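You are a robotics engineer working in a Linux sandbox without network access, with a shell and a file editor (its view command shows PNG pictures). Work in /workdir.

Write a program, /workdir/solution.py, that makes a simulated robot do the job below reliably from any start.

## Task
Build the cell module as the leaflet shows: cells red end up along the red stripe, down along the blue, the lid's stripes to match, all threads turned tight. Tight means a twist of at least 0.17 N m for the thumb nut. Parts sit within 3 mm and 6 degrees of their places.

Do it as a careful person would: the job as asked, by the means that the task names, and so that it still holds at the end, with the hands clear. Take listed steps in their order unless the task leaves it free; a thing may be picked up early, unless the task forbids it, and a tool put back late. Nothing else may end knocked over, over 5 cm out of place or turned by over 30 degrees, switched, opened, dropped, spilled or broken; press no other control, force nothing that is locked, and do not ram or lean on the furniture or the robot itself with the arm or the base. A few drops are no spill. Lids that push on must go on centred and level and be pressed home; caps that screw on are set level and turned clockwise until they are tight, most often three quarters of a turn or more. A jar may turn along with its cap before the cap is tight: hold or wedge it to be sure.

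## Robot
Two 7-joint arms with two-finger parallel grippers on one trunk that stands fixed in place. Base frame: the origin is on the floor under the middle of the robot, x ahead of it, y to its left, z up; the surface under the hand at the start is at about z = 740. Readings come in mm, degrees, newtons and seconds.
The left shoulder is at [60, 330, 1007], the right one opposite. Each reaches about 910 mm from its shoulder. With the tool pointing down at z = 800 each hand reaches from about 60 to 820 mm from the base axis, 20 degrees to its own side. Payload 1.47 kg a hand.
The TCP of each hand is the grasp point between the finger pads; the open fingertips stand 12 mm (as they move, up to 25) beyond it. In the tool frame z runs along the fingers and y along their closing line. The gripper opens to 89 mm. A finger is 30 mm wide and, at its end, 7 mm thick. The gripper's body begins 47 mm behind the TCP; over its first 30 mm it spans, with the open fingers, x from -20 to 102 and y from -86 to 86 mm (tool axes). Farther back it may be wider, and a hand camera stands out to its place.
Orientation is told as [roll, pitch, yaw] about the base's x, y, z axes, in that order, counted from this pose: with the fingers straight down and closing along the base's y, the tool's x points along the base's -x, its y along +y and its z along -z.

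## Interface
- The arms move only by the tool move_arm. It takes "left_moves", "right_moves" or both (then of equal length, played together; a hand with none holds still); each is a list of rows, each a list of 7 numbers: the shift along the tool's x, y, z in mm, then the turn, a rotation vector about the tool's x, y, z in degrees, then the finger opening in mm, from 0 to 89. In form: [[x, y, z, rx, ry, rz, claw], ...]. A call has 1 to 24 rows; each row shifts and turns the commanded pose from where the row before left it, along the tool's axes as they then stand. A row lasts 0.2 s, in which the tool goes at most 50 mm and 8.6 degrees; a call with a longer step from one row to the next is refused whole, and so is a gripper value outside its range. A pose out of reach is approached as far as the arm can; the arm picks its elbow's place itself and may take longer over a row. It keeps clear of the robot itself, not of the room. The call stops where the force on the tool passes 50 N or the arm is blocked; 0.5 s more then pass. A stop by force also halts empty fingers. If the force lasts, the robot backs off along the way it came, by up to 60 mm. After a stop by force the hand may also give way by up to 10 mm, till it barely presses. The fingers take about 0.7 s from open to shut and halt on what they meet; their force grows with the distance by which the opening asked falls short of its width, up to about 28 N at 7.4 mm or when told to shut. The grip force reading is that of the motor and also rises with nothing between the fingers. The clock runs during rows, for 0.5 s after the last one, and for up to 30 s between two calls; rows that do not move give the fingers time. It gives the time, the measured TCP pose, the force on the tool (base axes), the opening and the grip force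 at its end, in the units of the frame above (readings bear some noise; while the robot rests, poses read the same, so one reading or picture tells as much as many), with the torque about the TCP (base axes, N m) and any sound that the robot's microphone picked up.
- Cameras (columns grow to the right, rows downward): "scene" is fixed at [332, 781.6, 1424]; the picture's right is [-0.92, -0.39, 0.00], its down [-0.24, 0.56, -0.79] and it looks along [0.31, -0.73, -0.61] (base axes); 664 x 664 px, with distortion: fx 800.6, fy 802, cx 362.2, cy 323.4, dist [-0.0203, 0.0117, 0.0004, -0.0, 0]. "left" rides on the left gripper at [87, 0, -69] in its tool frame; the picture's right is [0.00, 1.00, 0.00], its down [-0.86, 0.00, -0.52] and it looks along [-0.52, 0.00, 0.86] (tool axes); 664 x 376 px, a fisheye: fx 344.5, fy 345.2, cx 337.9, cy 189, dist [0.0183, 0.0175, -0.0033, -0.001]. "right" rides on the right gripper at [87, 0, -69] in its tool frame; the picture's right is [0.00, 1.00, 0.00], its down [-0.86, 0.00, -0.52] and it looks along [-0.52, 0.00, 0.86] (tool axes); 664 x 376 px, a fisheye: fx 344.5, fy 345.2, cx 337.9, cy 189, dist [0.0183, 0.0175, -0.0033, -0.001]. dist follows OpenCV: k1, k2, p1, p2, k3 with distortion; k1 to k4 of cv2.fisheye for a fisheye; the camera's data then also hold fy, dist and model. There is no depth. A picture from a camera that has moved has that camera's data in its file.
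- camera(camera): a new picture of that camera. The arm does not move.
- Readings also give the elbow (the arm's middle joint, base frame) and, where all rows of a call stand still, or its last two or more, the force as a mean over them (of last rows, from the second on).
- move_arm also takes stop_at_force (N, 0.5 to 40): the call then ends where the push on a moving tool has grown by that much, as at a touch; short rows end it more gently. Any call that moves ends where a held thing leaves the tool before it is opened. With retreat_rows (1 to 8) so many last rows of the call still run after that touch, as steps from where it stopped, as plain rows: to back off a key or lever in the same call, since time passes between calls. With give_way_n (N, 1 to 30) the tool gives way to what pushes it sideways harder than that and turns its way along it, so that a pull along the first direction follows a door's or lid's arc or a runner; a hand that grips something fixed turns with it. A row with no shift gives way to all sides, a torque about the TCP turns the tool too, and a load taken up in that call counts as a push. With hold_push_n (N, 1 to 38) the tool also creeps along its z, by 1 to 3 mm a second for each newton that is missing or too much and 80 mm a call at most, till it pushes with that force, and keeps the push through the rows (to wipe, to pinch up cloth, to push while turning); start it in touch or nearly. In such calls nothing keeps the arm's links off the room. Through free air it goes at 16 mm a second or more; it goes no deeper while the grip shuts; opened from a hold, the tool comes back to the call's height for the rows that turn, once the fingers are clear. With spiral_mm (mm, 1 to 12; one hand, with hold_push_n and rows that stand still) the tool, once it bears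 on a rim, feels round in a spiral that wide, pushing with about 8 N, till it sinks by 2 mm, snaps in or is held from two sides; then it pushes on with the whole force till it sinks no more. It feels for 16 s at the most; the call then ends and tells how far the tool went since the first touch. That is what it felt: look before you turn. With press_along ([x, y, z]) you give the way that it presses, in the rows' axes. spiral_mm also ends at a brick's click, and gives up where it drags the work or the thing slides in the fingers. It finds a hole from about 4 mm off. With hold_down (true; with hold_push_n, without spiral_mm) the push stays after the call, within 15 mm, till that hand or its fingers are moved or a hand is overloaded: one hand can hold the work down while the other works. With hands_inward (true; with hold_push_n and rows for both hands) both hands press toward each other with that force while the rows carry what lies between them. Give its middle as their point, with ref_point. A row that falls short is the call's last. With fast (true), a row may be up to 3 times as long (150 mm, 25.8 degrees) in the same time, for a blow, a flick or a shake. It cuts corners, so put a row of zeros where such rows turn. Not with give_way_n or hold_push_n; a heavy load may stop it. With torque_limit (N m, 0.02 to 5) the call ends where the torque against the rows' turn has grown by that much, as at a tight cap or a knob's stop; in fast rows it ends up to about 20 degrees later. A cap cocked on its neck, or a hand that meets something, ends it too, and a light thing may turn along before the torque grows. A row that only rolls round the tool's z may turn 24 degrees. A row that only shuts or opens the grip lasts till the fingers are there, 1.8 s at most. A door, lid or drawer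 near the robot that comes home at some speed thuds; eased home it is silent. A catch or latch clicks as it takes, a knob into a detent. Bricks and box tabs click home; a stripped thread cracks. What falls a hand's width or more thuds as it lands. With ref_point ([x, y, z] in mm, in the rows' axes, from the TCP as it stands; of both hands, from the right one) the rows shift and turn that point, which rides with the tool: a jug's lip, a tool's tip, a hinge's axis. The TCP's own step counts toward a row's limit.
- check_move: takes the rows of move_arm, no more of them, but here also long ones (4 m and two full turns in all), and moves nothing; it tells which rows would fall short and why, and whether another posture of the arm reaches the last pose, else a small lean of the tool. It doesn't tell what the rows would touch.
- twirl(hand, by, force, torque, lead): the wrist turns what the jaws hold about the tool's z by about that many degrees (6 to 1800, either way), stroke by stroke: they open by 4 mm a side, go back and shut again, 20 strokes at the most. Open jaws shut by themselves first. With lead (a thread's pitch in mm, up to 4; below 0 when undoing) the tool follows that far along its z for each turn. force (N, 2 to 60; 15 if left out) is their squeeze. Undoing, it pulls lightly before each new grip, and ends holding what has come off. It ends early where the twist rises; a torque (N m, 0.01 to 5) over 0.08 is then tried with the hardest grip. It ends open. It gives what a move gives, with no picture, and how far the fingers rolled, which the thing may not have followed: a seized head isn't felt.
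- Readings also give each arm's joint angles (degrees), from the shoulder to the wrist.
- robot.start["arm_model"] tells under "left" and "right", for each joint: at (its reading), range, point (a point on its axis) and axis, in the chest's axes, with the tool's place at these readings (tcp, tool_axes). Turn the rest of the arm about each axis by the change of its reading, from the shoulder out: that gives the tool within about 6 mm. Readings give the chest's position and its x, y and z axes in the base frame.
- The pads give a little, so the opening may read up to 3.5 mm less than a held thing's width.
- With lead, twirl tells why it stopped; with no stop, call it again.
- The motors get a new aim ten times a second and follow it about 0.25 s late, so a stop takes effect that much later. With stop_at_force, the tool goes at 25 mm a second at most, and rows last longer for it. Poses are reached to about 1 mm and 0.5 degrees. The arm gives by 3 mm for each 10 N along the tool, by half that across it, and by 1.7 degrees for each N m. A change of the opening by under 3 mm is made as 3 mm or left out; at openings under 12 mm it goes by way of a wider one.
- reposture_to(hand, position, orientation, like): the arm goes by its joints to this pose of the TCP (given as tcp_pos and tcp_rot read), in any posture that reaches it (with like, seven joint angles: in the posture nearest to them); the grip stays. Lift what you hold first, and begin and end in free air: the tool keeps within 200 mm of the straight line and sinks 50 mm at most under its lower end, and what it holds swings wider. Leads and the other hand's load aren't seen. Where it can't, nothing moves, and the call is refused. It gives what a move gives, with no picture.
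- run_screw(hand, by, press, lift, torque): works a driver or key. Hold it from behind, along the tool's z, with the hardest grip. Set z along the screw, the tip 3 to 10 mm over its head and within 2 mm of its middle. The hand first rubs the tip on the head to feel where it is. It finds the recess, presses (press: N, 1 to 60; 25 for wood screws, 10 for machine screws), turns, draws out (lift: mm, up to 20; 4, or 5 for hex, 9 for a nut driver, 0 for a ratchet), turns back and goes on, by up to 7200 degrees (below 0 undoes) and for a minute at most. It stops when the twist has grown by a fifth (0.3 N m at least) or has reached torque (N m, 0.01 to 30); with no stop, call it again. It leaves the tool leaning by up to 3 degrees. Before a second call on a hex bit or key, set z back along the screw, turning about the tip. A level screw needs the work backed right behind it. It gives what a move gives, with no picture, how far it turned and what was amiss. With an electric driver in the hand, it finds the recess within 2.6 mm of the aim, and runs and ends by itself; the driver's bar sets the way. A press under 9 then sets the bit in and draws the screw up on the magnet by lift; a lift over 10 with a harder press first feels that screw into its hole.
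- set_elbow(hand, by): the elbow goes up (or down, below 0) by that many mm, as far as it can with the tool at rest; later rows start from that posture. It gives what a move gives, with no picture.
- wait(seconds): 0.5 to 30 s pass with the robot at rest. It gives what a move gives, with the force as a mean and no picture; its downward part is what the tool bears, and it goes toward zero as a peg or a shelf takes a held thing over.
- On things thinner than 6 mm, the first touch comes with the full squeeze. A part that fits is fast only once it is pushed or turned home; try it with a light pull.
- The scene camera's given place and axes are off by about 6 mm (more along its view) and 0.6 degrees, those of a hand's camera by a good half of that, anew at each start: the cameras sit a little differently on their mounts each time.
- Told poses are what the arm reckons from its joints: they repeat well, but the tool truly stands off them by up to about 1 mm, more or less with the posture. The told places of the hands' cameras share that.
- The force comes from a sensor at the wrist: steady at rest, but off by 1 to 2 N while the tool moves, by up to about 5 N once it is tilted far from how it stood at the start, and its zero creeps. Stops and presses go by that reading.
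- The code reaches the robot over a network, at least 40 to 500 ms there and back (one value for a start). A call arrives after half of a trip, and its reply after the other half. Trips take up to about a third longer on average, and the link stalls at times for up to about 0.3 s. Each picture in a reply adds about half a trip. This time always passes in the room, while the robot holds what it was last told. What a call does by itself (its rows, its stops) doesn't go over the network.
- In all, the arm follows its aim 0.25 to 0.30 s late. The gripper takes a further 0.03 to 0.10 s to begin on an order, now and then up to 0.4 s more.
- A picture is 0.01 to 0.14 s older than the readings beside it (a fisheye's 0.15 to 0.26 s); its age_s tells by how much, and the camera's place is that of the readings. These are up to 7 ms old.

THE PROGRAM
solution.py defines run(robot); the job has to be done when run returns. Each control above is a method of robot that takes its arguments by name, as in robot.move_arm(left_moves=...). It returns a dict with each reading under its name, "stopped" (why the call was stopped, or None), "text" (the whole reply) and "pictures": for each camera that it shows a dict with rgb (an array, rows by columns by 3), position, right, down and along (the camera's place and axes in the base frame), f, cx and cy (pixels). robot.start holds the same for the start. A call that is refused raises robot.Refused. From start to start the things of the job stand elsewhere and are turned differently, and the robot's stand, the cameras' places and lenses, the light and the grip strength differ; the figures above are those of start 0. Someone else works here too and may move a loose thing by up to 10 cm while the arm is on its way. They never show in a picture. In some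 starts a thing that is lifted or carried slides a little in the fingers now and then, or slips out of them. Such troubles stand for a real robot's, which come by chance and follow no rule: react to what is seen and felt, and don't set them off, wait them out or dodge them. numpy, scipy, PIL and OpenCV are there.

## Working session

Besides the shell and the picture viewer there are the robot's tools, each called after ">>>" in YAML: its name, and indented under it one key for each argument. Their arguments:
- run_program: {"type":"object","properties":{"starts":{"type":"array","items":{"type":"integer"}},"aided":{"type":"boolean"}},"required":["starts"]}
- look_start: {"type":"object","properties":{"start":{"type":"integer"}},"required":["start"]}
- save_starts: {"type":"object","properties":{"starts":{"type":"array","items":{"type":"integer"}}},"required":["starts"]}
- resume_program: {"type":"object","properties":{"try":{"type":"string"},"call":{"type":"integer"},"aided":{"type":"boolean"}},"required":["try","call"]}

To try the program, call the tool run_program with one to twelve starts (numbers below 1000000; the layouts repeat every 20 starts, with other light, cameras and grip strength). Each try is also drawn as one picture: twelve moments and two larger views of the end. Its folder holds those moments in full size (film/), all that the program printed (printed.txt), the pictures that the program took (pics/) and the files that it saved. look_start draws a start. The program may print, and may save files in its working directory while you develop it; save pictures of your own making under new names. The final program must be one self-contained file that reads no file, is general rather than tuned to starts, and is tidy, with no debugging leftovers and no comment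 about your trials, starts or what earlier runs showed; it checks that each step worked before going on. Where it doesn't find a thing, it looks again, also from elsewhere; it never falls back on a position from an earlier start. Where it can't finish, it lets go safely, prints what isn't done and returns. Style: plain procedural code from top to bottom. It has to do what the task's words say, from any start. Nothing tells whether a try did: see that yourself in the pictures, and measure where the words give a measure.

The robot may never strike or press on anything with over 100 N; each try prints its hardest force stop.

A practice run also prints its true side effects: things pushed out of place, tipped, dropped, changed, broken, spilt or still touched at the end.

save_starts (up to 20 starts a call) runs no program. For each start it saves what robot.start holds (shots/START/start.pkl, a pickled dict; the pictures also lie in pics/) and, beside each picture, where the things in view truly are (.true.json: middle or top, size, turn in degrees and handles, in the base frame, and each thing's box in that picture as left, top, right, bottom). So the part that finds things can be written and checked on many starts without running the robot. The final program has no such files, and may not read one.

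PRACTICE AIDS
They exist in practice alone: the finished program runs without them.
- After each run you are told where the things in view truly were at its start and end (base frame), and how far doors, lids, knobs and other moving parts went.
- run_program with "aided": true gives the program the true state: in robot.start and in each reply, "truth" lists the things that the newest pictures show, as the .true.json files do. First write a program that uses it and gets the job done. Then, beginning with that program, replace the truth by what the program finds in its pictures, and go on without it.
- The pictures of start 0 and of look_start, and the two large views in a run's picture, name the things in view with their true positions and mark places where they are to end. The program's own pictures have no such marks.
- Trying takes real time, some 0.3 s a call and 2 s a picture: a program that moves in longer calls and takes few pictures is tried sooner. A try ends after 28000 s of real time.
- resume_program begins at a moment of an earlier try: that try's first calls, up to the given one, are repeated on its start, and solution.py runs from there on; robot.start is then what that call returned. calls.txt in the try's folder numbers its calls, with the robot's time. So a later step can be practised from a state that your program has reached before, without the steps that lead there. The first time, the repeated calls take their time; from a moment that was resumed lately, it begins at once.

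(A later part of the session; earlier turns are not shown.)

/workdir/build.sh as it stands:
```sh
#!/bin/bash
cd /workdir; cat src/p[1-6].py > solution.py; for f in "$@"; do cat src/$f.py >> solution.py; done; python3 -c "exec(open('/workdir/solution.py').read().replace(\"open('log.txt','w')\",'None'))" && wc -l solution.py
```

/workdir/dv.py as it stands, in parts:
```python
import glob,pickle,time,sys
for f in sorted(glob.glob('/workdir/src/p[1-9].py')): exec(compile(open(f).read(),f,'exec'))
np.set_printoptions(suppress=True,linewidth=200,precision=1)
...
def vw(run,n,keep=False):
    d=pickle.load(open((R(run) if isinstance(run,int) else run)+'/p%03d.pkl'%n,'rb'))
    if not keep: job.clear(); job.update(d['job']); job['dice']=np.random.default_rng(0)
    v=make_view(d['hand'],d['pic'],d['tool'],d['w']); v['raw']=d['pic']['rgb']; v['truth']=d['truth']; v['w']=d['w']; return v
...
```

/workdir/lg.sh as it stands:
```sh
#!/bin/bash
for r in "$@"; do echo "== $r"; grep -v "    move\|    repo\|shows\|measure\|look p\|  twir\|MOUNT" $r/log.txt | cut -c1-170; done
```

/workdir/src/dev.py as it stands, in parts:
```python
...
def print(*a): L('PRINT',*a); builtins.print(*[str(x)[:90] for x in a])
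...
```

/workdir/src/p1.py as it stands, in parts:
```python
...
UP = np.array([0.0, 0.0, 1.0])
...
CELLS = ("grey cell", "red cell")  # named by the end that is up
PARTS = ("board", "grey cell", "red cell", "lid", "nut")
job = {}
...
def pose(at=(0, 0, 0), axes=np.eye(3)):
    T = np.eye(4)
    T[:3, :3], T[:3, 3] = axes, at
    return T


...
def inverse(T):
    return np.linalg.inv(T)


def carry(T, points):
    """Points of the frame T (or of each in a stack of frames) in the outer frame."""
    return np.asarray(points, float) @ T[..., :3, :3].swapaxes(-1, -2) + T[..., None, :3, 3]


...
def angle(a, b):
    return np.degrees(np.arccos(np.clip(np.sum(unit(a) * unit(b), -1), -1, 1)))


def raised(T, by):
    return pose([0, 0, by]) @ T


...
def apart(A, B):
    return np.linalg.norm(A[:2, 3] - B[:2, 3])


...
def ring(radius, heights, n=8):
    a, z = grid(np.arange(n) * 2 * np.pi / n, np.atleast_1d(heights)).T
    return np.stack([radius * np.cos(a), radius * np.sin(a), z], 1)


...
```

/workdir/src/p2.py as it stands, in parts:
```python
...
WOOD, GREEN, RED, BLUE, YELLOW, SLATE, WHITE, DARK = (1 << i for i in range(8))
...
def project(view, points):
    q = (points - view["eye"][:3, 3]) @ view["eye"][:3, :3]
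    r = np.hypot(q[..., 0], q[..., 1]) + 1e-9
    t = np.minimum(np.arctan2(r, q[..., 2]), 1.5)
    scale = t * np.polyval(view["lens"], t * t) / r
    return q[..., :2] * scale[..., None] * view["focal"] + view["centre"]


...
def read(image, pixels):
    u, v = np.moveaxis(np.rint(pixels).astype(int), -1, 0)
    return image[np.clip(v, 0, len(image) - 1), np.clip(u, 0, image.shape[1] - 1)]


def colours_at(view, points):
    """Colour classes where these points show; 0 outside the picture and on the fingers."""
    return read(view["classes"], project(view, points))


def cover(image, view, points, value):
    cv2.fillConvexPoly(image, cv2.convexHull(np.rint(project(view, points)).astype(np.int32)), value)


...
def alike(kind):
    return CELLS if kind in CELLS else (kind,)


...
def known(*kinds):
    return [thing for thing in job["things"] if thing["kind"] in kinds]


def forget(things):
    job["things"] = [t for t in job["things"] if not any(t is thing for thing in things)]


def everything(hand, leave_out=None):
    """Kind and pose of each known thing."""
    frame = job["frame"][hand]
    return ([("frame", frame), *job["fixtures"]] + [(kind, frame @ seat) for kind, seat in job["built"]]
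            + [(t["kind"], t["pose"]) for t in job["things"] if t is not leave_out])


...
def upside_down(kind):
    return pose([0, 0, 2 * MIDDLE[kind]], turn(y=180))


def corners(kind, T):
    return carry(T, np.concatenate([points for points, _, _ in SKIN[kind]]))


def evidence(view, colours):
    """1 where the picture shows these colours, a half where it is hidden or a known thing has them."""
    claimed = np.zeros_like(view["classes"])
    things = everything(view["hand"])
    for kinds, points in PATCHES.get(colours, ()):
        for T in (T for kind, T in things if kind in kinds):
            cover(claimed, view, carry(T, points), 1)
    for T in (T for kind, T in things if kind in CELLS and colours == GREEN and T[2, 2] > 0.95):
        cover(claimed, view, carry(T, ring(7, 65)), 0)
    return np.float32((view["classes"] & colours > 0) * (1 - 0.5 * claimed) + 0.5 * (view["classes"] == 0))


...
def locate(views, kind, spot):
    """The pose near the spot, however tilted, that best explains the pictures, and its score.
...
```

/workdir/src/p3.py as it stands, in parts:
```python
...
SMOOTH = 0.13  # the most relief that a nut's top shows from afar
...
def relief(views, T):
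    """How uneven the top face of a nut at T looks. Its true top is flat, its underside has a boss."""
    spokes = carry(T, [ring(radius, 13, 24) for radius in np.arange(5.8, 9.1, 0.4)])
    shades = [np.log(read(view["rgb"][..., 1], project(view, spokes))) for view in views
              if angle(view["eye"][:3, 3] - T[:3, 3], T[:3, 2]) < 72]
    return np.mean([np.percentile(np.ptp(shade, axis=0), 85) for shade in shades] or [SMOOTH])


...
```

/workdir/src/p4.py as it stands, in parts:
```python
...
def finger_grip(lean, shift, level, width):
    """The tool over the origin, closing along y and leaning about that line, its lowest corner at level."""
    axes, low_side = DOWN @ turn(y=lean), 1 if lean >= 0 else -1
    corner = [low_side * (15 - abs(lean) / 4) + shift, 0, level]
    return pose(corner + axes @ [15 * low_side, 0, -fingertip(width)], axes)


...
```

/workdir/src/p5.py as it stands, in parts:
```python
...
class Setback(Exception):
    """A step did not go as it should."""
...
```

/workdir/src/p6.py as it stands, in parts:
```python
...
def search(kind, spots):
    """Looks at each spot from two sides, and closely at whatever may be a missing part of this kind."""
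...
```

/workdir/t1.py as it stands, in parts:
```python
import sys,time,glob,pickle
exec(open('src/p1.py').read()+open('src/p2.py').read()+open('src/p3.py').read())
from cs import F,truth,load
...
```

View /workdir/v/a.png

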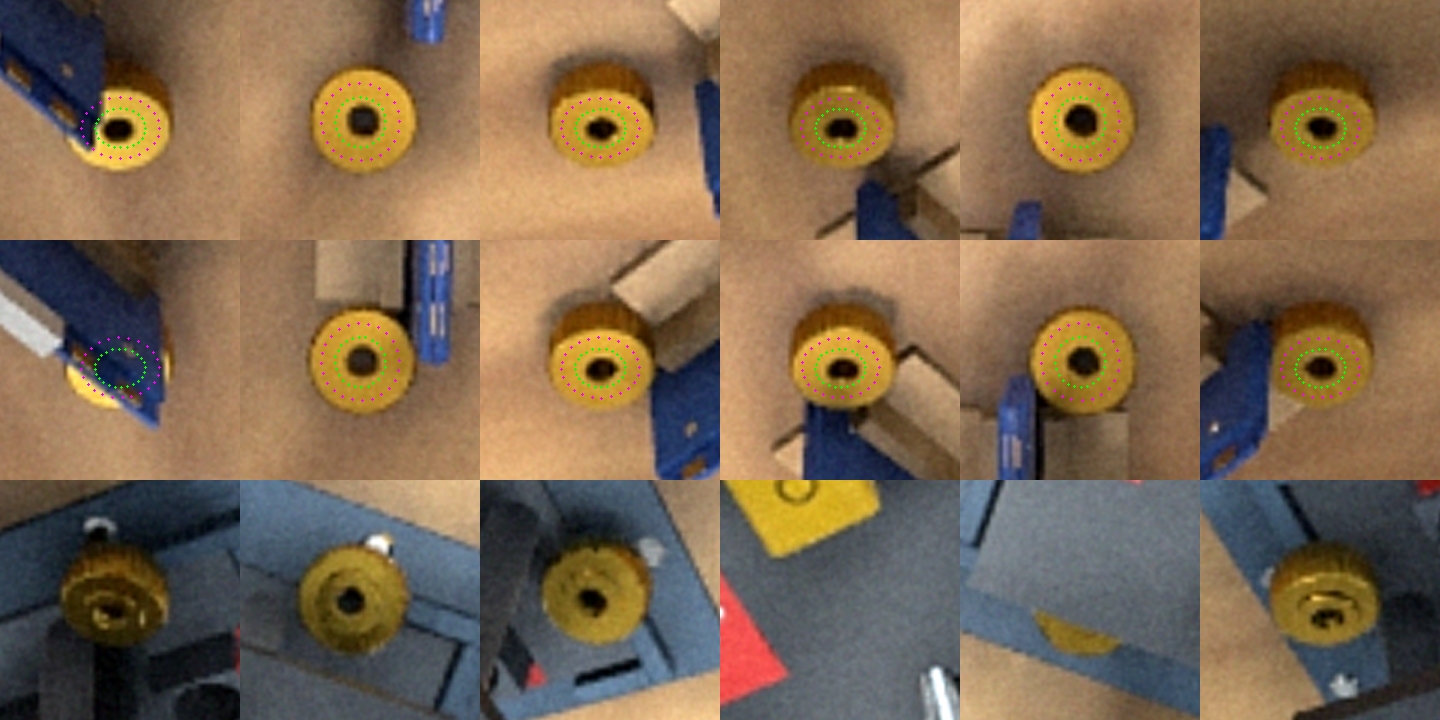

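```bash
cd /workdir; cat > d2.py <<'E'
exec(open('dv.py').read())
import re
def per(views,T):
    spokes = carry(T, [ring(radius, 13, 24) for radius in np.arange(5.8, 9.1, 0.4)])
    out=[]
    for view in views:
        if angle(view["eye"][:3, 3] - T[:3, 3], T[:3, 2]) < 72:
            shade=np.log(read(view["rgb"][..., 1], project(view, spokes)))
            clear=(colours_at(view,carry(T,ring(10.3,13,24)))==YELLOW).mean()
            out.append('%.2f/%.1f'%(np.percentile(np.ptp(shade, axis=0), 85),clear))
    return ' '.join(out)
for run in sorted(glob.glob('runs/01[2-8]_*')+glob.glob('runs/023*')):
    seen=[]
    for l in open(run+'/log.txt'):
        m=re.search(r'LOCATE p(\d+) 6 nut \[(.*?)\].*score (\S+) err \[(.*?)\] tilt (\d+)',l)
        m2=re.search(r'measure p(\d+) nut \[(.*?)\] \[(\d+, ){5}\d+\] err \[(.*?)\] tilt (\d+)',l)
        if m and np.linalg.norm(np.array(m[4].split(),float))<8: n=int(m[1]); c=np.array(m[2].split(),float); tilt=m[5]
        elif m2: n=int(m2[1]); c=np.array(m2[2].split(),float)[:3]; tilt=m2[5]
        else: continue
        if any(np.linalg.norm((c-s)[:2])<4 for s in seen): continue
        seen.append(c)
        vs=[vw(run,k) for k in range(n-5,n+1)]
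        forget([t for t in known('nut') if apart(t['pose'],pose(c))<30])
        T,sc=locate(vs,'nut',c)
        if T[2,2]<-0.5: T=T@upside_down('nut')
        print(run[5:],n,'true',tilt,'%.2f tilt %.0f'%(sc,angle(T[:3,2],UP)),'|',per(vs,T),'|',per(vs,T@upside_down('nut')))
E
python3 d2.py
```

```text
013_start158 68 true 0 0.43 tilt 34 | 0.19/0.0 0.17/0.0 0.08/0.0 | 
014_start133 22 true 0 0.93 tilt 1 | 0.05/1.0 0.05/1.0 0.04/1.0 0.03/1.0 0.05/1.0 0.04/1.0 | 
014_start133 29 true 90 0.88 tilt 90 | 0.08/0.9 0.20/0.6 | 0.31/0.4 0.43/0.4
015_start133 22 true 0 0.93 tilt 1 | 0.04/1.0 0.05/1.0 0.03/1.0 0.03/1.0 0.05/1.0 0.04/1.0 | 
016_start133 22 true 0 0.93 tilt 1 | 0.04/1.0 0.04/1.0 0.04/1.0 0.04/1.0 0.04/1.0 0.04/1.0 | 
016_start133 29 true 90 0.89 tilt 90 | 0.31/0.4 0.47/0.4 | 0.15/0.8 0.32/0.5
016_start133 36 true 90 0.87 tilt 89 | 0.11/0.7 0.18/0.7 | 0.37/0.3 0.29/0.2
016_start133 44 true 0 0.84 tilt 98 | 0.47/0.5 | 0.51/0.9
017_start133 22 true 0 0.92 tilt 1 | 0.04/1.0 0.04/1.0 0.04/1.0 0.04/1.0 0.04/1.0 0.03/1.0 | 
017_start133 29 true 90 0.90 tilt 91 | 0.11/0.8 0.35/0.6 | 0.34/0.3 0.41/0.4
017_start133 36 true 180 0.90 tilt 3 | 0.35/1.0 0.11/1.0 0.29/1.0 0.15/1.0 0.13/1.0 0.18/1.0 | 
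017_start133 46 true 180 0.92 tilt 2 | 0.31/1.0 0.14/1.0 0.33/1.0 0.17/1.0 0.13/1.0 0.20/1.0 | 
017_start133 82 true 180 0.86 tilt 2 | 0.52/0.8 0.17/1.0 0.47/1.0 0.67/0.7 0.91/1.0 0.46/0.5 | 
017_start133 190 true 180 0.93 tilt 3 | 0.33/1.0 0.15/1.0 0.19/0.9 0.32/1.0 0.19/1.0 0.22/1.0 | 
017_start158 22 true 0 0.90 tilt 3 | 0.04/1.0 0.05/1.0 0.06/1.0 0.04/1.0 0.06/1.0 0.04/1.0 | Traceback (most recent call last):
  File "/workdir/d2.py", line 14, in <module>
    for l in open(run+'/log.txt'):
             ~~~~^^^^^^^^^^^^^^^^
FileNotFoundError: [Errno 2] No such file or directory: 'runs/018_start158/log.txt'
```

```bash
cd /workdir; python3 - <<'E'
import re
def sub(f,a,b):
    s=open(f).read(); assert s.count(a)==1,(f,a,s.count(a)); open(f,'w').write(s.replace(a,b))
sub('src/p3.py','''    """How uneven the top face of a nut at T looks. Its true top is flat, its underside has a boss."""
    spokes = carry(T, [ring(radius, 13, 24) for radius in np.arange(5.8, 9.1, 0.4)])
    shades = [np.log(read(view["rgb"][..., 1], project(view, spokes))) for view in views
              if angle(view["eye"][:3, 3] - T[:3, 3], T[:3, 2]) < 72]
    return np.mean([np.percentile(np.ptp(shade, axis=0), 85) for shade in shades] or [SMOOTH])
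''','''    """How uneven the top face of a nut at T looks where nothing hides it. Its true top is flat, its
    underside has a boss."""
    spokes = carry(T, [ring(radius, 13, 24) for radius in np.arange(5.8, 9.1, 0.4)])
    values, weights = [SMOOTH], [1e-12]
    for view in views:
        if angle(view["eye"][:3, 3] - T[:3, 3], T[:3, 2]) < 72:
            shade = np.log(read(view["rgb"][..., 1], project(view, spokes)))
            values.append(np.percentile(np.ptp(shade, axis=0), 85))
            weights.append(np.mean(colours_at(view, carry(T, ring(10.3, 13, 24))) == YELLOW) ** 16)
    return np.average(values, weights=weights)
''')
sub('src/p2.py','''    """1 where the picture shows these colours, a half where it is hidden or a known thing has them."""
    claimed = np.zeros_like(view["classes"])
    things = everything(view["hand"])
''','''    """1 where the picture shows these colours; a half where a known thing has them or may hide them."""
    claimed, hidden = np.zeros_like(view["classes"]), np.uint8(view["classes"] == 0)
    things = everything(view["hand"])
    for kind, T in (thing for thing in things if thing[0] in PARTS):
        cover(hidden, view, corners(kind, T), 1)
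''')
sub('src/p2.py','''    return np.float32((view["classes"] & colours > 0) * (1 - 0.5 * claimed) + 0.5 * (view["classes"] == 0))''',
'''    return np.float32(np.where(view["classes"] & colours, 1 - 0.5 * claimed, 0.5 * hidden))''')
E
cat > d3.py <<'E'
exec(open('dv.py').read())
import re,os
for run in sorted(glob.glob('runs/01[1-9]_*')+glob.glob('runs/02[0-3]*')):
    if not os.path.exists(run+'/log.txt'): continue
    spot=None;last=None
    for l in open(run+'/log.txt'):
        m=re.search(r'INSPECT (.*?) \[(.*?)\]',l)
        if m: spot=np.array(m[2].split(),float)
        m=re.search(r'LOCATE p(\d+) (\d) (.*?) \[(.*?)\] tilt (\d+).*score (\S+) err \[(.*?)\] tilt (\d+)',l)
        if not m or spot is None or last==m[1]: continue
        last=m[1]
        n=int(m[1]); c=np.array(m[4].split(),float); kind=m[3]; true=c-np.array(m[7].split(),float)
        try: vs=[vw(run,k) for k in range(n-int(m[2])+1,n+1)]
        except Exception as e: continue
        forget([t for t in known(*alike(kind)) if np.linalg.norm((t['pose'][:3,3]-true)[:2])<(15 if kind in CELLS and not t['askew'] else 40)])
        T,sc=locate(vs,kind,spot)
        cc=carry(T,[[0,0,{'board':21,'lid':11.5,'nut':6.5}.get(kind,32.5)]])[0]
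        print(run[5:].replace('start',''),n,kind[:5],'was %s e%.0f t%s'%(m[6],np.linalg.norm(c-true),m[5]),'| now %.2f e%.0f t%.0f'%(sc,np.linalg.norm(cc-true),angle(T[:3,2],UP)),'| true',m[8], '%.2f %.2f'%(relief(vs,T),relief(vs,T@upside_down(kind))) if kind=='nut' else '')
E
python3 d3.py 2>&1 | tail -90
```

```text
012_120 37 grey  was 0.86 e1 t90 | now 0.86 e2 t90 | true 90 
012_120 55 red c was 0.88 e1 t90 | now 0.88 e1 t90 | true 90 
012_120 62 red c was 0.87 e1 t90 | now 0.87 e2 t89 | true 90 
012_122 69 red c was 0.84 e2 t90 | now 0.84 e2 t90 | true 90 
013_121 30 grey  was 0.84 e1 t90 | now 0.84 e1 t90 | true 90 
013_121 37 grey  was 0.82 e1 t90 | now 0.82 e1 t90 | true 90 
013_121 43 grey  was 0.80 e1 t91 | now 0.80 e1 t91 | true 90 
013_144 30 grey  was 0.85 e1 t91 | now 0.85 e1 t90 | true 90 
013_144 37 grey  was 0.86 e1 t91 | now 0.86 e1 t91 | true 90 
013_144 43 grey  was 0.86 e1 t90 | now 0.86 e1 t91 | true 90 
013_144 67 grey  was 0.86 e2 t98 | now 0.86 e1 t98 | true 83 
013_144 74 grey  was 0.87 e1 t90 | now 0.87 e1 t90 | true 90 
013_144 115 nut was 0.48 e58 t91 | now 0.60 e97 t19 | true 0 0.13 0.13
013_144 177 nut was 0.49 e62 t88 | now 0.61 e23 t21 | true 0 0.92 0.13
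013_158 68 nut was 0.32 e4 t56 | now 0.60 e31 t90 | true 0 0.13 0.13
014_133 29 nut was 0.64 e1 t77 | now 0.88 e3 t89 | true 90 0.46 0.07
014_133 43 nut was 0.62 e2 t82 | now 0.90 e1 t90 | true 90 0.26 0.09
014_133 50 nut was 0.61 e2 t93 | now 0.90 e1 t90 | true 90 0.14 0.32
014_133 60 nut was 0.60 e2 t82 | now 0.89 e1 t91 | true 90 0.27 0.13
014_133 70 nut was 0.61 e2 t85 | now 0.91 e1 t90 | true 90 0.29 0.13
014_133 85 nut was 0.47 e58 t91 | now 0.60 e89 t21 | true 0 0.16 0.13
016_133 29 nut was 0.89 e3 t90 | now 0.89 e3 t90 | true 90 0.37 0.08
016_133 36 nut was 0.87 e2 t88 | now 0.86 e2 t91 | true 90 0.32 0.15
017_133 29 nut was 0.90 e2 t91 | now 0.90 e2 t89 | true 90 0.37 0.12
017_133 82 nut was 0.86 e1 t1 | now 0.93 e1 t177 | true 180 0.13 0.50
017_158 22 nut was 0.54 e1 t2 | now 0.90 e1 t179 | true 0 0.13 0.05
019_161 21 board was 0.90 e1 t90 | now 0.89 e2 t89 | true 90 
019_161 31 board was 0.93 e1 t89 | now 0.93 e1 t89 | true 90 
019_165 21 board was 0.91 e2 t86 | now 0.90 e2 t89 | true 90 
021_163 107 lid was 0.95 e1 t10 | now 0.95 e1 t9 | true 9 
021_175 21 lid was 0.97 e1 t20 | now 0.97 e1 t21 | true 18 
022_163 21 lid was 0.97 e1 t10 | now 0.97 e1 t9 | true 9 
022_168 21 lid was 0.96 e0 t10 | now 0.96 e0 t10 | true 9 
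023_176 34 nut was 0.89 e1 t1 | now 0.89 e1 t1 | true 180 0.23 0.13
023_176 41 nut was 0.89 e1 t92 | now 0.89 e1 t92 | true 90 0.17 0.30
023_178 26 nut was 0.46 e404 t108 | now 0.60 e358 t16 | true 0 0.13 0.13
023_178 66 nut was 0.81 e1 t88 | now 0.81 e1 t90 | true 90 0.13 0.13
023_178 73 nut was 0.92 e1 t88 | now 0.92 e1 t89 | true 90 0.35 0.24
023_179 35 nut was 0.46 e141 t82 | now 0.60 e175 t166 | true 0 0.13 0.13
023_180 25 nut was 0.86 e2 t176 | now 0.88 e2 t3 | true 0 0.06 0.13
023_180 32 nut was 0.81 e2 t175 | now 0.87 e2 t7 | true 0 0.07 0.13
023_180 39 nut was 0.83 e3 t90 | now 0.89 e2 t168 | true 12 0.13 0.05
023_181 25 nut was 0.59 e2 t170 | now 0.70 e2 t13 | true 171 0.27 0.13
023_181 32 nut was 0.48 e100 t79 | now 0.62 e35 t21 | true 171 0.33 0.13
023_181 41 nut was 0.58 e2 t168 | now 0.83 e75 t4 | true 171 0.05 0.13
023_181 48 nut was 0.48 e100 t102 | now 0.60 e129 t15 | true 171 0.15 0.13
023_181 57 nut was 0.58 e2 t6 | now 0.69 e2 t9 | true 171 0.21 0.13
023_181 64 nut was 0.60 e3 t22 | now 0.71 e3 t160 | true 171 0.13 0.27
023_181 75 nut was 0.60 e2 t8 | now 0.71 e2 t9 | true 171 0.22 0.13
023_181 113 nut was 0.60 e2 t11 | now 0.71 e2 t168 | true 171 0.13 0.25
```

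```bash
cd /workdir; cat > ed.py <<'E'
def sub(f,a,b):
    f='/workdir/src/'+f+'.py'; s=open(f).read(); assert s.count(a)==1,(f,a,s.count(a)); open(f,'w').write(s.replace(a,b))
E
python3 - <<'E'
import sys; sys.path.insert(0,'/workdir')
from ed import sub
sub('p4','''# each with the fingers' yaw, width, opening and shifts from the middle
SIDE_HOLD = {"board": (3, (0, 180), [(0, 78, 89, (0, -8, 8)), (90, 38, 58, (0, -26, 26))]),
             "nut": (12, range(0, 360, 15), [(0, 24, 36, (0, -7.5, 7.5))]), "lid": (0, (), []),
             **dict.fromkeys(CELLS, (9.2, range(0, 360, 15), [(0, 18.4, 30, (0, -12, 12, -24, 24)),
                                                           (90, 65, 80, (0, -9, 9))]))}
''','''# each with the fingers' yaw, width, opening, shifts from the middle and height over the lower side
SIDE_HOLD = {
    "board": (3, (0, 180), [(0, 78, 89, (0, -8, 8), 0.75), (90, 38, 58, (0, -26, 26), 0.75)]),
    "nut": (12, range(0, 360, 15), [(0, 24, 36, (0, -7.5, 7.5), 1.5), (0, 24, 36, (0, -7.5, 7.5), -4.5)]),
    "lid": (0, (), []),
    **dict.fromkeys(CELLS, (9.2, range(0, 360, 15), [(0, 18.4, 30, (0, -12, 12, -24, 24), 1.5),
                                                     (90, 65, 80, (0, -9, 9), 1.5)])),
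}
''')
sub('p4','''        _, width, opened, _ = SIDE_HOLD[kind][2][0]''','''        width, opened = SIDE_HOLD[kind][2][0][1:3]''')
sub('p4','''        for yaw, width, opened, shifts in holds:''','''        for yaw, width, opened, shifts, level in holds:''')
sub('p4','''finger_grip(lean, shift, min(half / 4, 1.5), width)
                              for y, lean, shift in options])
            costs = 0.1 * abs(options[:, 1]) + 0.3 * abs(options[:, 2]) + 0.05 * yaw
            sets.append((poses, costs, (width, opened, opened), inverse(side)))''','''finger_grip(lean, shift, level, width) for y, lean, shift in options])
            costs = 0.1 * abs(options[:, 1]) + 0.3 * abs(options[:, 2]) + 0.05 * yaw + 3 * min(level, 0)
            sets.append((poses, costs, (width, opened, opened), raised(inverse(side), max(0.5 - level, 0))))''')
sub('p6','score < 0.68','score < 0.66')
sub('p6','''        job["attempts"] += 7
        raise Setback(f"no {kind}''','''        job["attempts"] += 4
        forget([t for t in known(kind) if t["askew"]])
        raise Setback(f"no {kind}''')
sub('p2','np.random.default_rng(0), pose','job["dice"], pose')
sub('p6','failed=[], step=None)','failed=[], step=None, dice=np.random.default_rng(0))')
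E
cat c3.py; grep -n "LOCATE\|TAKE\|PUT\|setback" runs/023_start176/log.txt | cut -c1-150; grep -A14 "TAKE nut ASKEW" runs/023_start176/log.txt | head -24 | cut -c1-170
```

```text
exec(open('dv.py').read())
vs=[vw('runs/016_start133',n) for n in range(24,30)]
spot=np.array([438,21,752.])
forget([t for t in known('nut') if apart(t['pose'],pose(spot))<30])
T,sc=locate(vs,'nut',spot)
job['overview']=vs
for TT in (T,T@upside_down('nut')):
    thing={'kind':'nut','pose':TT,'askew':True,'score':1,'hand':'right'}
    job['things'].append(thing)
    print('axis',TT[:3,2]*100)
    kind='nut'; options=[]
    for poses, costs, hold, lying in grip_sets(thing):
        tools = TT @ poses
        slant = np.degrees(np.arcsin(np.clip(abs(tools[:, 2, 1]), 0, 1)))
        fit = np.flatnonzero(slant < 40)
        takes = tool_costs(tools[fit], SAFE - lowest(kind, TT), *hold[:2], thing)
        for hand in HANDS:
            total = takes[hand] + (costs + 0.4 * slant)[fit] + 5 * (hand != job["hand"])
            options += [(cost,hand,angle(g[:3,2],-UP),angle((TT@g)[:3,2],-UP),heading(-(TT@g)[:3,0]),s) for cost,g,s in zip(total,poses[fit],slant[fit]) if cost<600]
    options.sort()
    print([np.round([o[0],*o[2:]]).tolist()+[o[1]] for o in options if o[2]<50][:8])
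    print([np.round([o[0],*o[2:]]).tolist()+[o[1]] for o in options if o[2]>=50][:4])
    s=plan_setting_aside(thing); print(s['cost'],s['hand'],s['place'][:3,3],s['place'][2,2])
    forget([thing])
23:   78 #31 TAKE lid  right [ 607.8 -285.6  740. ] tilt 5 cost 20 (16, 34, 26)
50:  124 #53 TAKE nut  right [ 485. -312.  740.] tilt 0 cost 11 (24, 40, 32)
65:  149 #65 PRINT setback: dropped by the harness
84:  180 #82 TAKE nut  right [ 513.9 -217.7  740. ] tilt 0 cost 11 (24, 40, 32)
99:  206 #94 PRINT setback: dropped by the harness
117:  238 #111   LOCATE p34 6 nut [ 446.7 -122.7  746.3] tilt 1 yaw 104 score 0.89 err [-0.3  0.3  0.3] tilt 180 0.3s
120:  238 #111 TAKE nut ASKEW right [ 446.6 -122.6  752.8] tilt 34 cost 87 (24, 36, 36)
132:  266 #122 PUT [ 403.2 -285.6  752. ] part tilt 90
155:  319 #145   LOCATE p41 6 nut [ 399.9 -279.8  753.1] tilt 92 yaw 120 score 0.89 err [-0.1  0.2  1.1] tilt 90 0.4s
161:  332 #148 TAKE nut ASKEW right [ 403.2 -285.4  753.3] tilt 57 cost 55 (24, 36, 36)
172:  354 #158 PUT [340. 100. 740.] part tilt 0
199:  418 #183 TAKE nut  left [340.4 101.3 740. ] tilt 0 cost 11 (24, 40, 32)
224:  456 #203 TAKE nut  left [407.3  31.5 740. ] tilt 0 cost 11 (24, 40, 32)
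  238 #111 TAKE nut ASKEW right [ 446.6 -122.6  752.8] tilt 34 cost 87 (24, 36, 36)
  246 #112     move r 24  [ 432.3 -127.5  877.5] yaw -177 tilt 21.3 w 36.0 F [-0.1 -0.3  0.1] j3 97  
  250 #113     move r 14  [ 450.7 -137.5  874.9] yaw 103 tilt 34.0 w 36.0 F [-0.4 -0.7  0. ] j3 86  
  252 #114     move r 3  [ 449.5 -137.9  837.2] yaw 103 tilt 33.5 w 36.0 F [-0.3 -0.6  0. ] j3 77  
  253 #115     move r 3  [ 450.7 -137.8  836.9] yaw 103 tilt 34.0 w 36.0 F [-0.5 -0.7 -0.1] j3 76  
  256 #116     move r 3 {'stop_a': 4} [ 449.3 -137.9  801.9] yaw 104 tilt 33.5 w 36.0 F [-0.3 -0.7  0. ] j3 68  
  257 #117     move r 3  [ 451.1 -137.5  802.1] yaw 103 tilt 33.5 w 36.0 F [-0.3 -0.6 -0.1] j3 68  
  259 #118     move r 3  [ 450.1 -138.4  801.7] yaw 103 tilt 34.0 w 36.0 F [-0.3 -0.8  0. ] j3 68  
  261 #119     move r 1 {'stop_a': 3} [ 450.  -138.2  769. ] yaw 103 tilt 34.0 w 36.0 F [-0.4 -1.2  0.7] j3 61 the force on the tool changed by a 
  263 #120     move r 3  [ 449.9 -137.8  770.3] yaw 103 tilt 34.0 w 36.0 F [-0.3 -0.6 -0.1] j3 61  
  264 #121     move r 3  [ 450.  -137.8  770.3] yaw 103 tilt 34.0 w 23.2 F [-0.2 -0.8 -0.2] j3 61  
  266 #122     move r 5  [ 450.3 -137.2  879.1] yaw 103 tilt 34.0 w 23.2 F [-0.4 -0.8 -0.6] j3 87  
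  266 #122 PUT [ 403.2 -285.6  752. ] part tilt 90
  272 #123     move r 24  [ 416.5 -278.2  910.1] yaw -100 tilt 51.6 w 23.2 F [-0.7 -1.  -0.7] j3 95  
  274 #124     move r 6  [ 411.4 -300.6  914.8] yaw -60 tilt 54.3 w 23.2 F [-0.7 -1.  -0.7] j3 97  
--
  332 #148 TAKE nut ASKEW right [ 403.2 -285.4  753.3] tilt 57 cost 55 (24, 36, 36)
  338 #149     move r 14  [ 393.4 -260.9  918. ] yaw 135 tilt 57.3 w 35.6 F [ 1.  -0.3 -0.1] j3 74  
  339 #150     move r 4  [ 391.4 -260.1  838.6] yaw 135 tilt 57.4 w 35.6 F [ 1.1 -0.1 -0.6] j3 101  
  341 #151     move r 3  [ 391.4 -260.3  838.2] yaw 135 tilt 57.4 w 35.6 F [ 1.  -0.4 -0.3] j3 101  
  343 #152     move r 3 {'stop_a': 4} [ 392.9 -260.4  803.3] yaw 136 tilt 57.3 w 35.6 F [ 0.9 -0.4 -0.1] j3 112  
  345 #153     move r 3  [ 391.6 -260.8  803.2] yaw 135 tilt 57.4 w 35.6 F [ 0.9 -0.4 -0.2] j3 111  
  346 #154     move r 3  [ 391.6 -260.8  803.1] yaw 135 tilt 57.4 w 35.6 F [ 0.9 -0.4 -0.1] j3 111  
  349 #155     move r 1 {'stop_a': 3} [ 390.7 -259.5  769.8] yaw 135 tilt 57.1 w 35.6 F [0.6 0.1 1.6] j3 119 the force on the tool changed by a 
```

```bash
cd /workdir; ./build.sh dev flip
```

```text
1574 solution.py
```

>>> run_program:
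  starts: [182,183]
  aided: true

```text
start 182: the program ran to its end; ended at 829 s after 271 calls; force stops 0; side effects: none; picture: runs/024_start182/film.png
truly, at the start (base frame, mm): battery cell middle [710.0, 287.0, 772.0], turned 33.0 degrees; battery cell middle [594.0, 224.0, 778.0], turned -83.0 degrees; battery cell middle [599.0, 185.0, 778.0], turned -83.0 degrees; battery cell middle [539.0, 169.0, 772.0], turned 120.0 degrees; battery cell middle [641.0, 270.0, 778.0], turned -83.0 degrees; battery cell middle [646.0, 230.0, 778.0], turned -83.0 degrees; battery cell middle [651.0, 191.0, 778.0], turned -83.0 degrees; battery cell middle [731.0, 164.0, 772.0], turned -114.0 degrees; protection board middle [518.0, -211.0, 766.0], turned -68.0 degrees; contact lid middle [715.0, -238.0, 752.0], turned -85.0 degrees; thumb nut middle [781.0, -78.0, 746.0], turned 25.0 degrees; thumb nut middle [786.0, -399.0, 746.0], turned 29.0 degrees; board rest middle [518.0, -211.0, 748.0], turned -68.0 degrees; cell frame middle [650.0, -20.0, 788.0], turned -90.0 degrees; cell block middle [622.0, 208.0, 751.0], turned -83.0 degrees
truly, at the end (base frame, mm): battery cell middle [710.0, 287.0, 772.0], turned 33.0 degrees; battery cell middle [594.0, 224.0, 778.0], turned -83.0 degrees; battery cell middle [599.0, 185.0, 778.0], turned -83.0 degrees; battery cell middle [539.0, 169.0, 772.0], turned 120.0 degrees; battery cell middle [641.0, 270.0, 778.0], turned -83.0 degrees; battery cell middle [646.0, 230.0, 778.0], turned -83.0 degrees; battery cell middle [651.0, 191.0, 778.0], turned -83.0 degrees; battery cell middle [731.0, 164.0, 772.0], turned -114.0 degrees; protection board middle [518.0, -211.0, 766.0], turned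 -68.0 degrees; contact lid middle [649.0, -21.0, 824.0], turned -90.0 degrees; thumb nut middle [649.0, 41.0, 824.0], turned 102.0 degrees; thumb nut middle [650.0, -81.0, 824.0], turned 49.0 degrees; board rest middle [518.0, -211.0, 748.0], turned -68.0 degrees
setback: the nut is not where it was
the cell module is built
built 12 cpu 22

start 183: the program ran to its end; ended at 802 s after 219 calls; force stops 0; side effects: none; picture: runs/024_start183/film.png
truly, at the start (base frame, mm): battery cell middle [413.0, 281.0, 772.0], turned -169.0 degrees; battery cell middle [630.0, 251.0, 778.0], turned -105.0 degrees; battery cell middle [619.0, 212.0, 778.0], turned -105.0 degrees; battery cell middle [449.0, 123.0, 772.0], turned -151.0 degrees; battery cell middle [691.0, 276.0, 778.0], turned -105.0 degrees; battery cell middle [680.0, 237.0, 778.0], turned -105.0 degrees; battery cell middle [670.0, 199.0, 778.0], turned -105.0 degrees; battery cell middle [646.0, -14.0, 772.0], turned 24.0 degrees; protection board middle [383.0, -30.0, 766.0], turned -94.0 degrees; contact lid middle [608.0, -153.0, 752.0], turned -92.0 degrees; thumb nut middle [611.0, -313.0, 746.0], turned -119.0 degrees; thumb nut middle [686.0, -259.0, 746.0], turned 179.0 degrees; board rest middle [383.0, -30.0, 748.0], turned -94.0 degrees; cell block middle [650.0, 225.0, 751.0], turned -105.0 degrees; cell frame middle [550.0, 30.0, 788.0], turned -90.0 degrees
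truly, at the end (base frame, mm): battery cell middle [413.0, 281.0, 772.0], turned -169.0 degrees; battery cell middle [630.0, 251.0, 778.0], turned -105.0 degrees; battery cell middle [619.0, 212.0, 778.0], turned -105.0 degrees; battery cell middle [449.0, 123.0, 772.0], turned -151.0 degrees; battery cell middle [691.0, 276.0, 778.0], turned -105.0 degrees; battery cell middle [680.0, 237.0, 778.0], turned -105.0 degrees; battery cell middle [670.0, 199.0, 778.0], turned -105.0 degrees; battery cell middle [646.0, -14.0, 772.0], turned 24.0 degrees; protection board middle [383.0, -30.0, 766.0], turned -94.0 degrees; contact lid middle [551.0, 29.0, 824.0], turned -90.0 degrees; thumb nut middle [550.0, -31.0, 824.0], turned 179.0 degrees; thumb nut middle [550.0, 91.0, 824.0], turned 155.0 degrees; scrap tray middle [490.0, -700.0, 754.0], turned -90.0 degrees
setback: stopped in row 6 (left hand): the held thing left the tool; the commanded pose is
the cell module is built
built 12 cpu 13
```

```bash
cd /workdir; ./lg.sh runs/024_start182 runs/024_start183 | cut -c1-140
```

```text
== runs/024_start182
   70 #31 KNOWN {'board': '1', 'grey cell': '4', 'red cell': '3', 'lid': '1', 'nut': '2'} [('leaflet', [861.0, -123.0, 8.0]), ('board rest',
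   70 #31 TAKE lid  right [ 714.  -239.5  740. ] tilt 5 cost 21 (16, 34, 26)
  106 #47   LETGO short 1.5
  110 #51 INSPECT nut [780.6 -79.3 740. ]
  134 #64   STANDS True
  134 #64   inspected {'nut': '2'} built 10
  134 #64   plan aside nut [779.5 -78.5 753. ] cost 68 3.5s
  134 #64 TAKE nut ASKEW right [779.5 -78.5 753. ] tilt 35 cost 68 (24, 36, 36)
  160 #73 PUT [458.3   6.3 757. ] part tilt 90
  170 #77   LETGO short -0.2
  175 #80 SEARCH nut 1 [458.3   6.3 757. ]
  179 #82   strays p23 [] {'nut': '2'}
  179 #82 INSPECT nut [465.5   4.5 740. ]
  200 #94   STANDS False
  200 #94   LOCATE p29 6 nut [464.5   4.1 752.1] tilt 92 yaw 104 score 0.88 err [-1.5  0.1  0.1] tilt 90 0.4s
  200 #94   inspected {'nut': '2*'} built 10
  200 #94   plan aside nut [462.9  10.4 752. ] cost 37 1.8s
  200 #94 TAKE nut ASKEW right [462.9  10.4 752. ] tilt 53 cost 37 (24, 36, 36)
  219 #102 PUT [440. 120. 740.] part tilt 0
  230 #106   LETGO short 2.9
  235 #109 SEARCH nut 1 [440. 120. 740.]
  252 #114   strays p30 [] {'nut': '2'}
  252 #114 INSPECT nut [443.  121.9 740. ]
  272 #126   STANDS False
  272 #126   LOCATE p36 6 nut [441.5 122.  747.1] tilt 1 yaw 113 score 0.89  0.4s
  272 #126   inspected {'nut': '2*'} built 10
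  272 #126   plan aside nut [441.5 122.1 753.6] cost 57 3.2s
  272 #126 TAKE nut ASKEW left [441.5 122.1 753.6] tilt 34 cost 57 (24, 36, 36)
  297 #136 PUT [456.8 -25.6 758.1] part tilt 90
  309 #140   LETGO short -1.3
  314 #143 SEARCH nut 1 [456.8 -25.6 758.1]
  323 #146   strays p37 [] {'nut': '2'}
  323 #146 INSPECT nut [461.  -19.5 740. ]
  344 #158   STANDS False
  344 #158   LOCATE p43 6 nut [460.  -21.2 753.7] tilt 91 yaw 65 score 0.87 err [1.  2.8 1.7] tilt 90 0.4s
  344 #158   inspected {'nut': '2*'} built 10
  344 #158   plan aside nut [457.3 -27.1 753.8] cost 34 1.8s
  344 #158 TAKE nut ASKEW left [457.3 -27.1 753.8] tilt 56 cost 34 (24, 36, 36)
  368 #168 PUT [440.  100.  741.1] part tilt 0
  379 #172   LETGO short 2.1
  384 #175 SEARCH nut 1 [440.  100.  741.1]
  387 #177   strays p44 [] {'nut': '2'}
  387 #177 INSPECT nut [443.  103.5 740. ]
  408 #189   STANDS True
  408 #189   inspected {'nut': '2'} built 10
  408 #189 TAKE nut  left [441.7 101.8 740. ] tilt 0 cost 11 (24, 40, 32)
  437 #206   LETGO short 0.0
  602 #223 TAKE nut  right [ 785.2 -399.   740. ] tilt 10 cost 18 (24, 40, 32)
  611 #226 PRINT setback: the nut is not where it was
  611 #226 RECOVER
  613 #228 SEARCH nut 1 [ 785.2 -399.   740. ]
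  616 #230   strays p57 [] {'nut': '1'}
  616 #230 INSPECT nut [ 785. -399.  740.]
  636 #242   STANDS True
  636 #242   inspected {'nut': '1'} built 11
  636 #242 TAKE nut  right [ 785.  -398.2  740. ] tilt 10 cost 19 (24, 40, 32)
  667 #258   LETGO short 1.6
  829 #271 PRINT the cell module is built
== runs/024_start183
   78 #31 KNOWN {'board': '1', 'grey cell': '4', 'red cell': '3', 'lid': '1', 'nut': '2'} [('leaflet', [764.0, -50.0, 1.0]), ('board rest', 
   78 #31 TAKE lid  right [ 607.4 -153.3  740. ] tilt 5 cost 20 (16, 34, 26)
  112 #46   LETGO short 1.5
  117 #50 INSPECT nut [ 609.5 -316.5  740. ]
  140 #62   STANDS True
  140 #62   inspected {'nut': '2'} built 10
  140 #62   plan aside nut [ 610.1 -314.2  753. ] cost 69 1.5s
  140 #62 TAKE nut ASKEW right [ 610.1 -314.2  753. ] tilt 35 cost 69 (24, 36, 36)
  166 #72 PUT [ 404.6 -204.6  756.9] part tilt 90
  183 #77   LETGO short -0.0
  189 #80 SEARCH nut 1 [ 404.6 -204.6  756.9]
  197 #83   strays p23 [[400.0, -202.0]] {'nut': '1'}
  197 #83 INSPECT nut [ 400.5 -202.3  755. ]
  220 #95   STANDS False
  220 #95   LOCATE p29 6 nut [ 401.1 -202.3  752.6] tilt 93 yaw -42 score 0.91 err [ 0.1 -1.3  0.6] tilt 90 0.5s
  220 #95   inspected {'nut': '2*'} built 10
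  220 #95   plan aside nut [ 405.9 -206.6  752.3] cost 37 1.0s
  220 #95 TAKE nut ASKEW right [ 405.9 -206.6  752.3] tilt 52 cost 37 (24, 36, 36)
  245 #105 PUT [340.  220.  739.9] part tilt 0
  260 #110   LETGO short 2.2
  266 #113 SEARCH nut 1 [340.  220.  739.9]
  287 #119   strays p30 [] {'nut': '2'}
  287 #119 INSPECT nut [341.5 219.5 740. ]
  309 #131   STANDS False
  309 #131   LOCATE p36 6 nut [340.2 220.8 745.7] tilt 1 yaw 19 score 0.91 err [-1.8  0.8 -0.3] tilt 180 0.4s
  309 #131   inspected {'nut': '2*'} built 10
  309 #131   plan aside nut [340.3 220.8 752.2] cost 252 1.9s
  309 #131 TAKE nut ASKEW left [340.3 220.8 752.2] tilt 24 cost 252 (24, 36, 36)
  333 #139 PUT [ 394.4 -203.2  755.8] part tilt 90
  342 #141 RECOVER
  346 #144 SEARCH nut 1 [ 378.4 -197.   925.5]
  354 #147   strays p37 [] {'nut': '2'}
  354 #147 INSPECT nut [ 526.2 -162.8  740. ]
  376 #159   STANDS True
  376 #159   inspected {'nut': '2'} built 10
  376 #159 TAKE nut  right [ 525.  -161.7  740. ] tilt 0 cost 11 (24, 40, 32)
  406 #174   LETGO short 1.1
  586 #188 TAKE nut  right [ 685.4 -260.1  740. ] tilt 0 cost 11 (24, 40, 32)
  615 #204   LETGO short 1.3
  802 #219 PRINT the cell module is built
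```

```bash
cd /workdir; ./build.sh dev; df -h /workdir | tail -1; du -sh runs
```

```text
1547 solution.py
/dev/vda        252G  5.0G   77G   7% /
3.5G	runs
```

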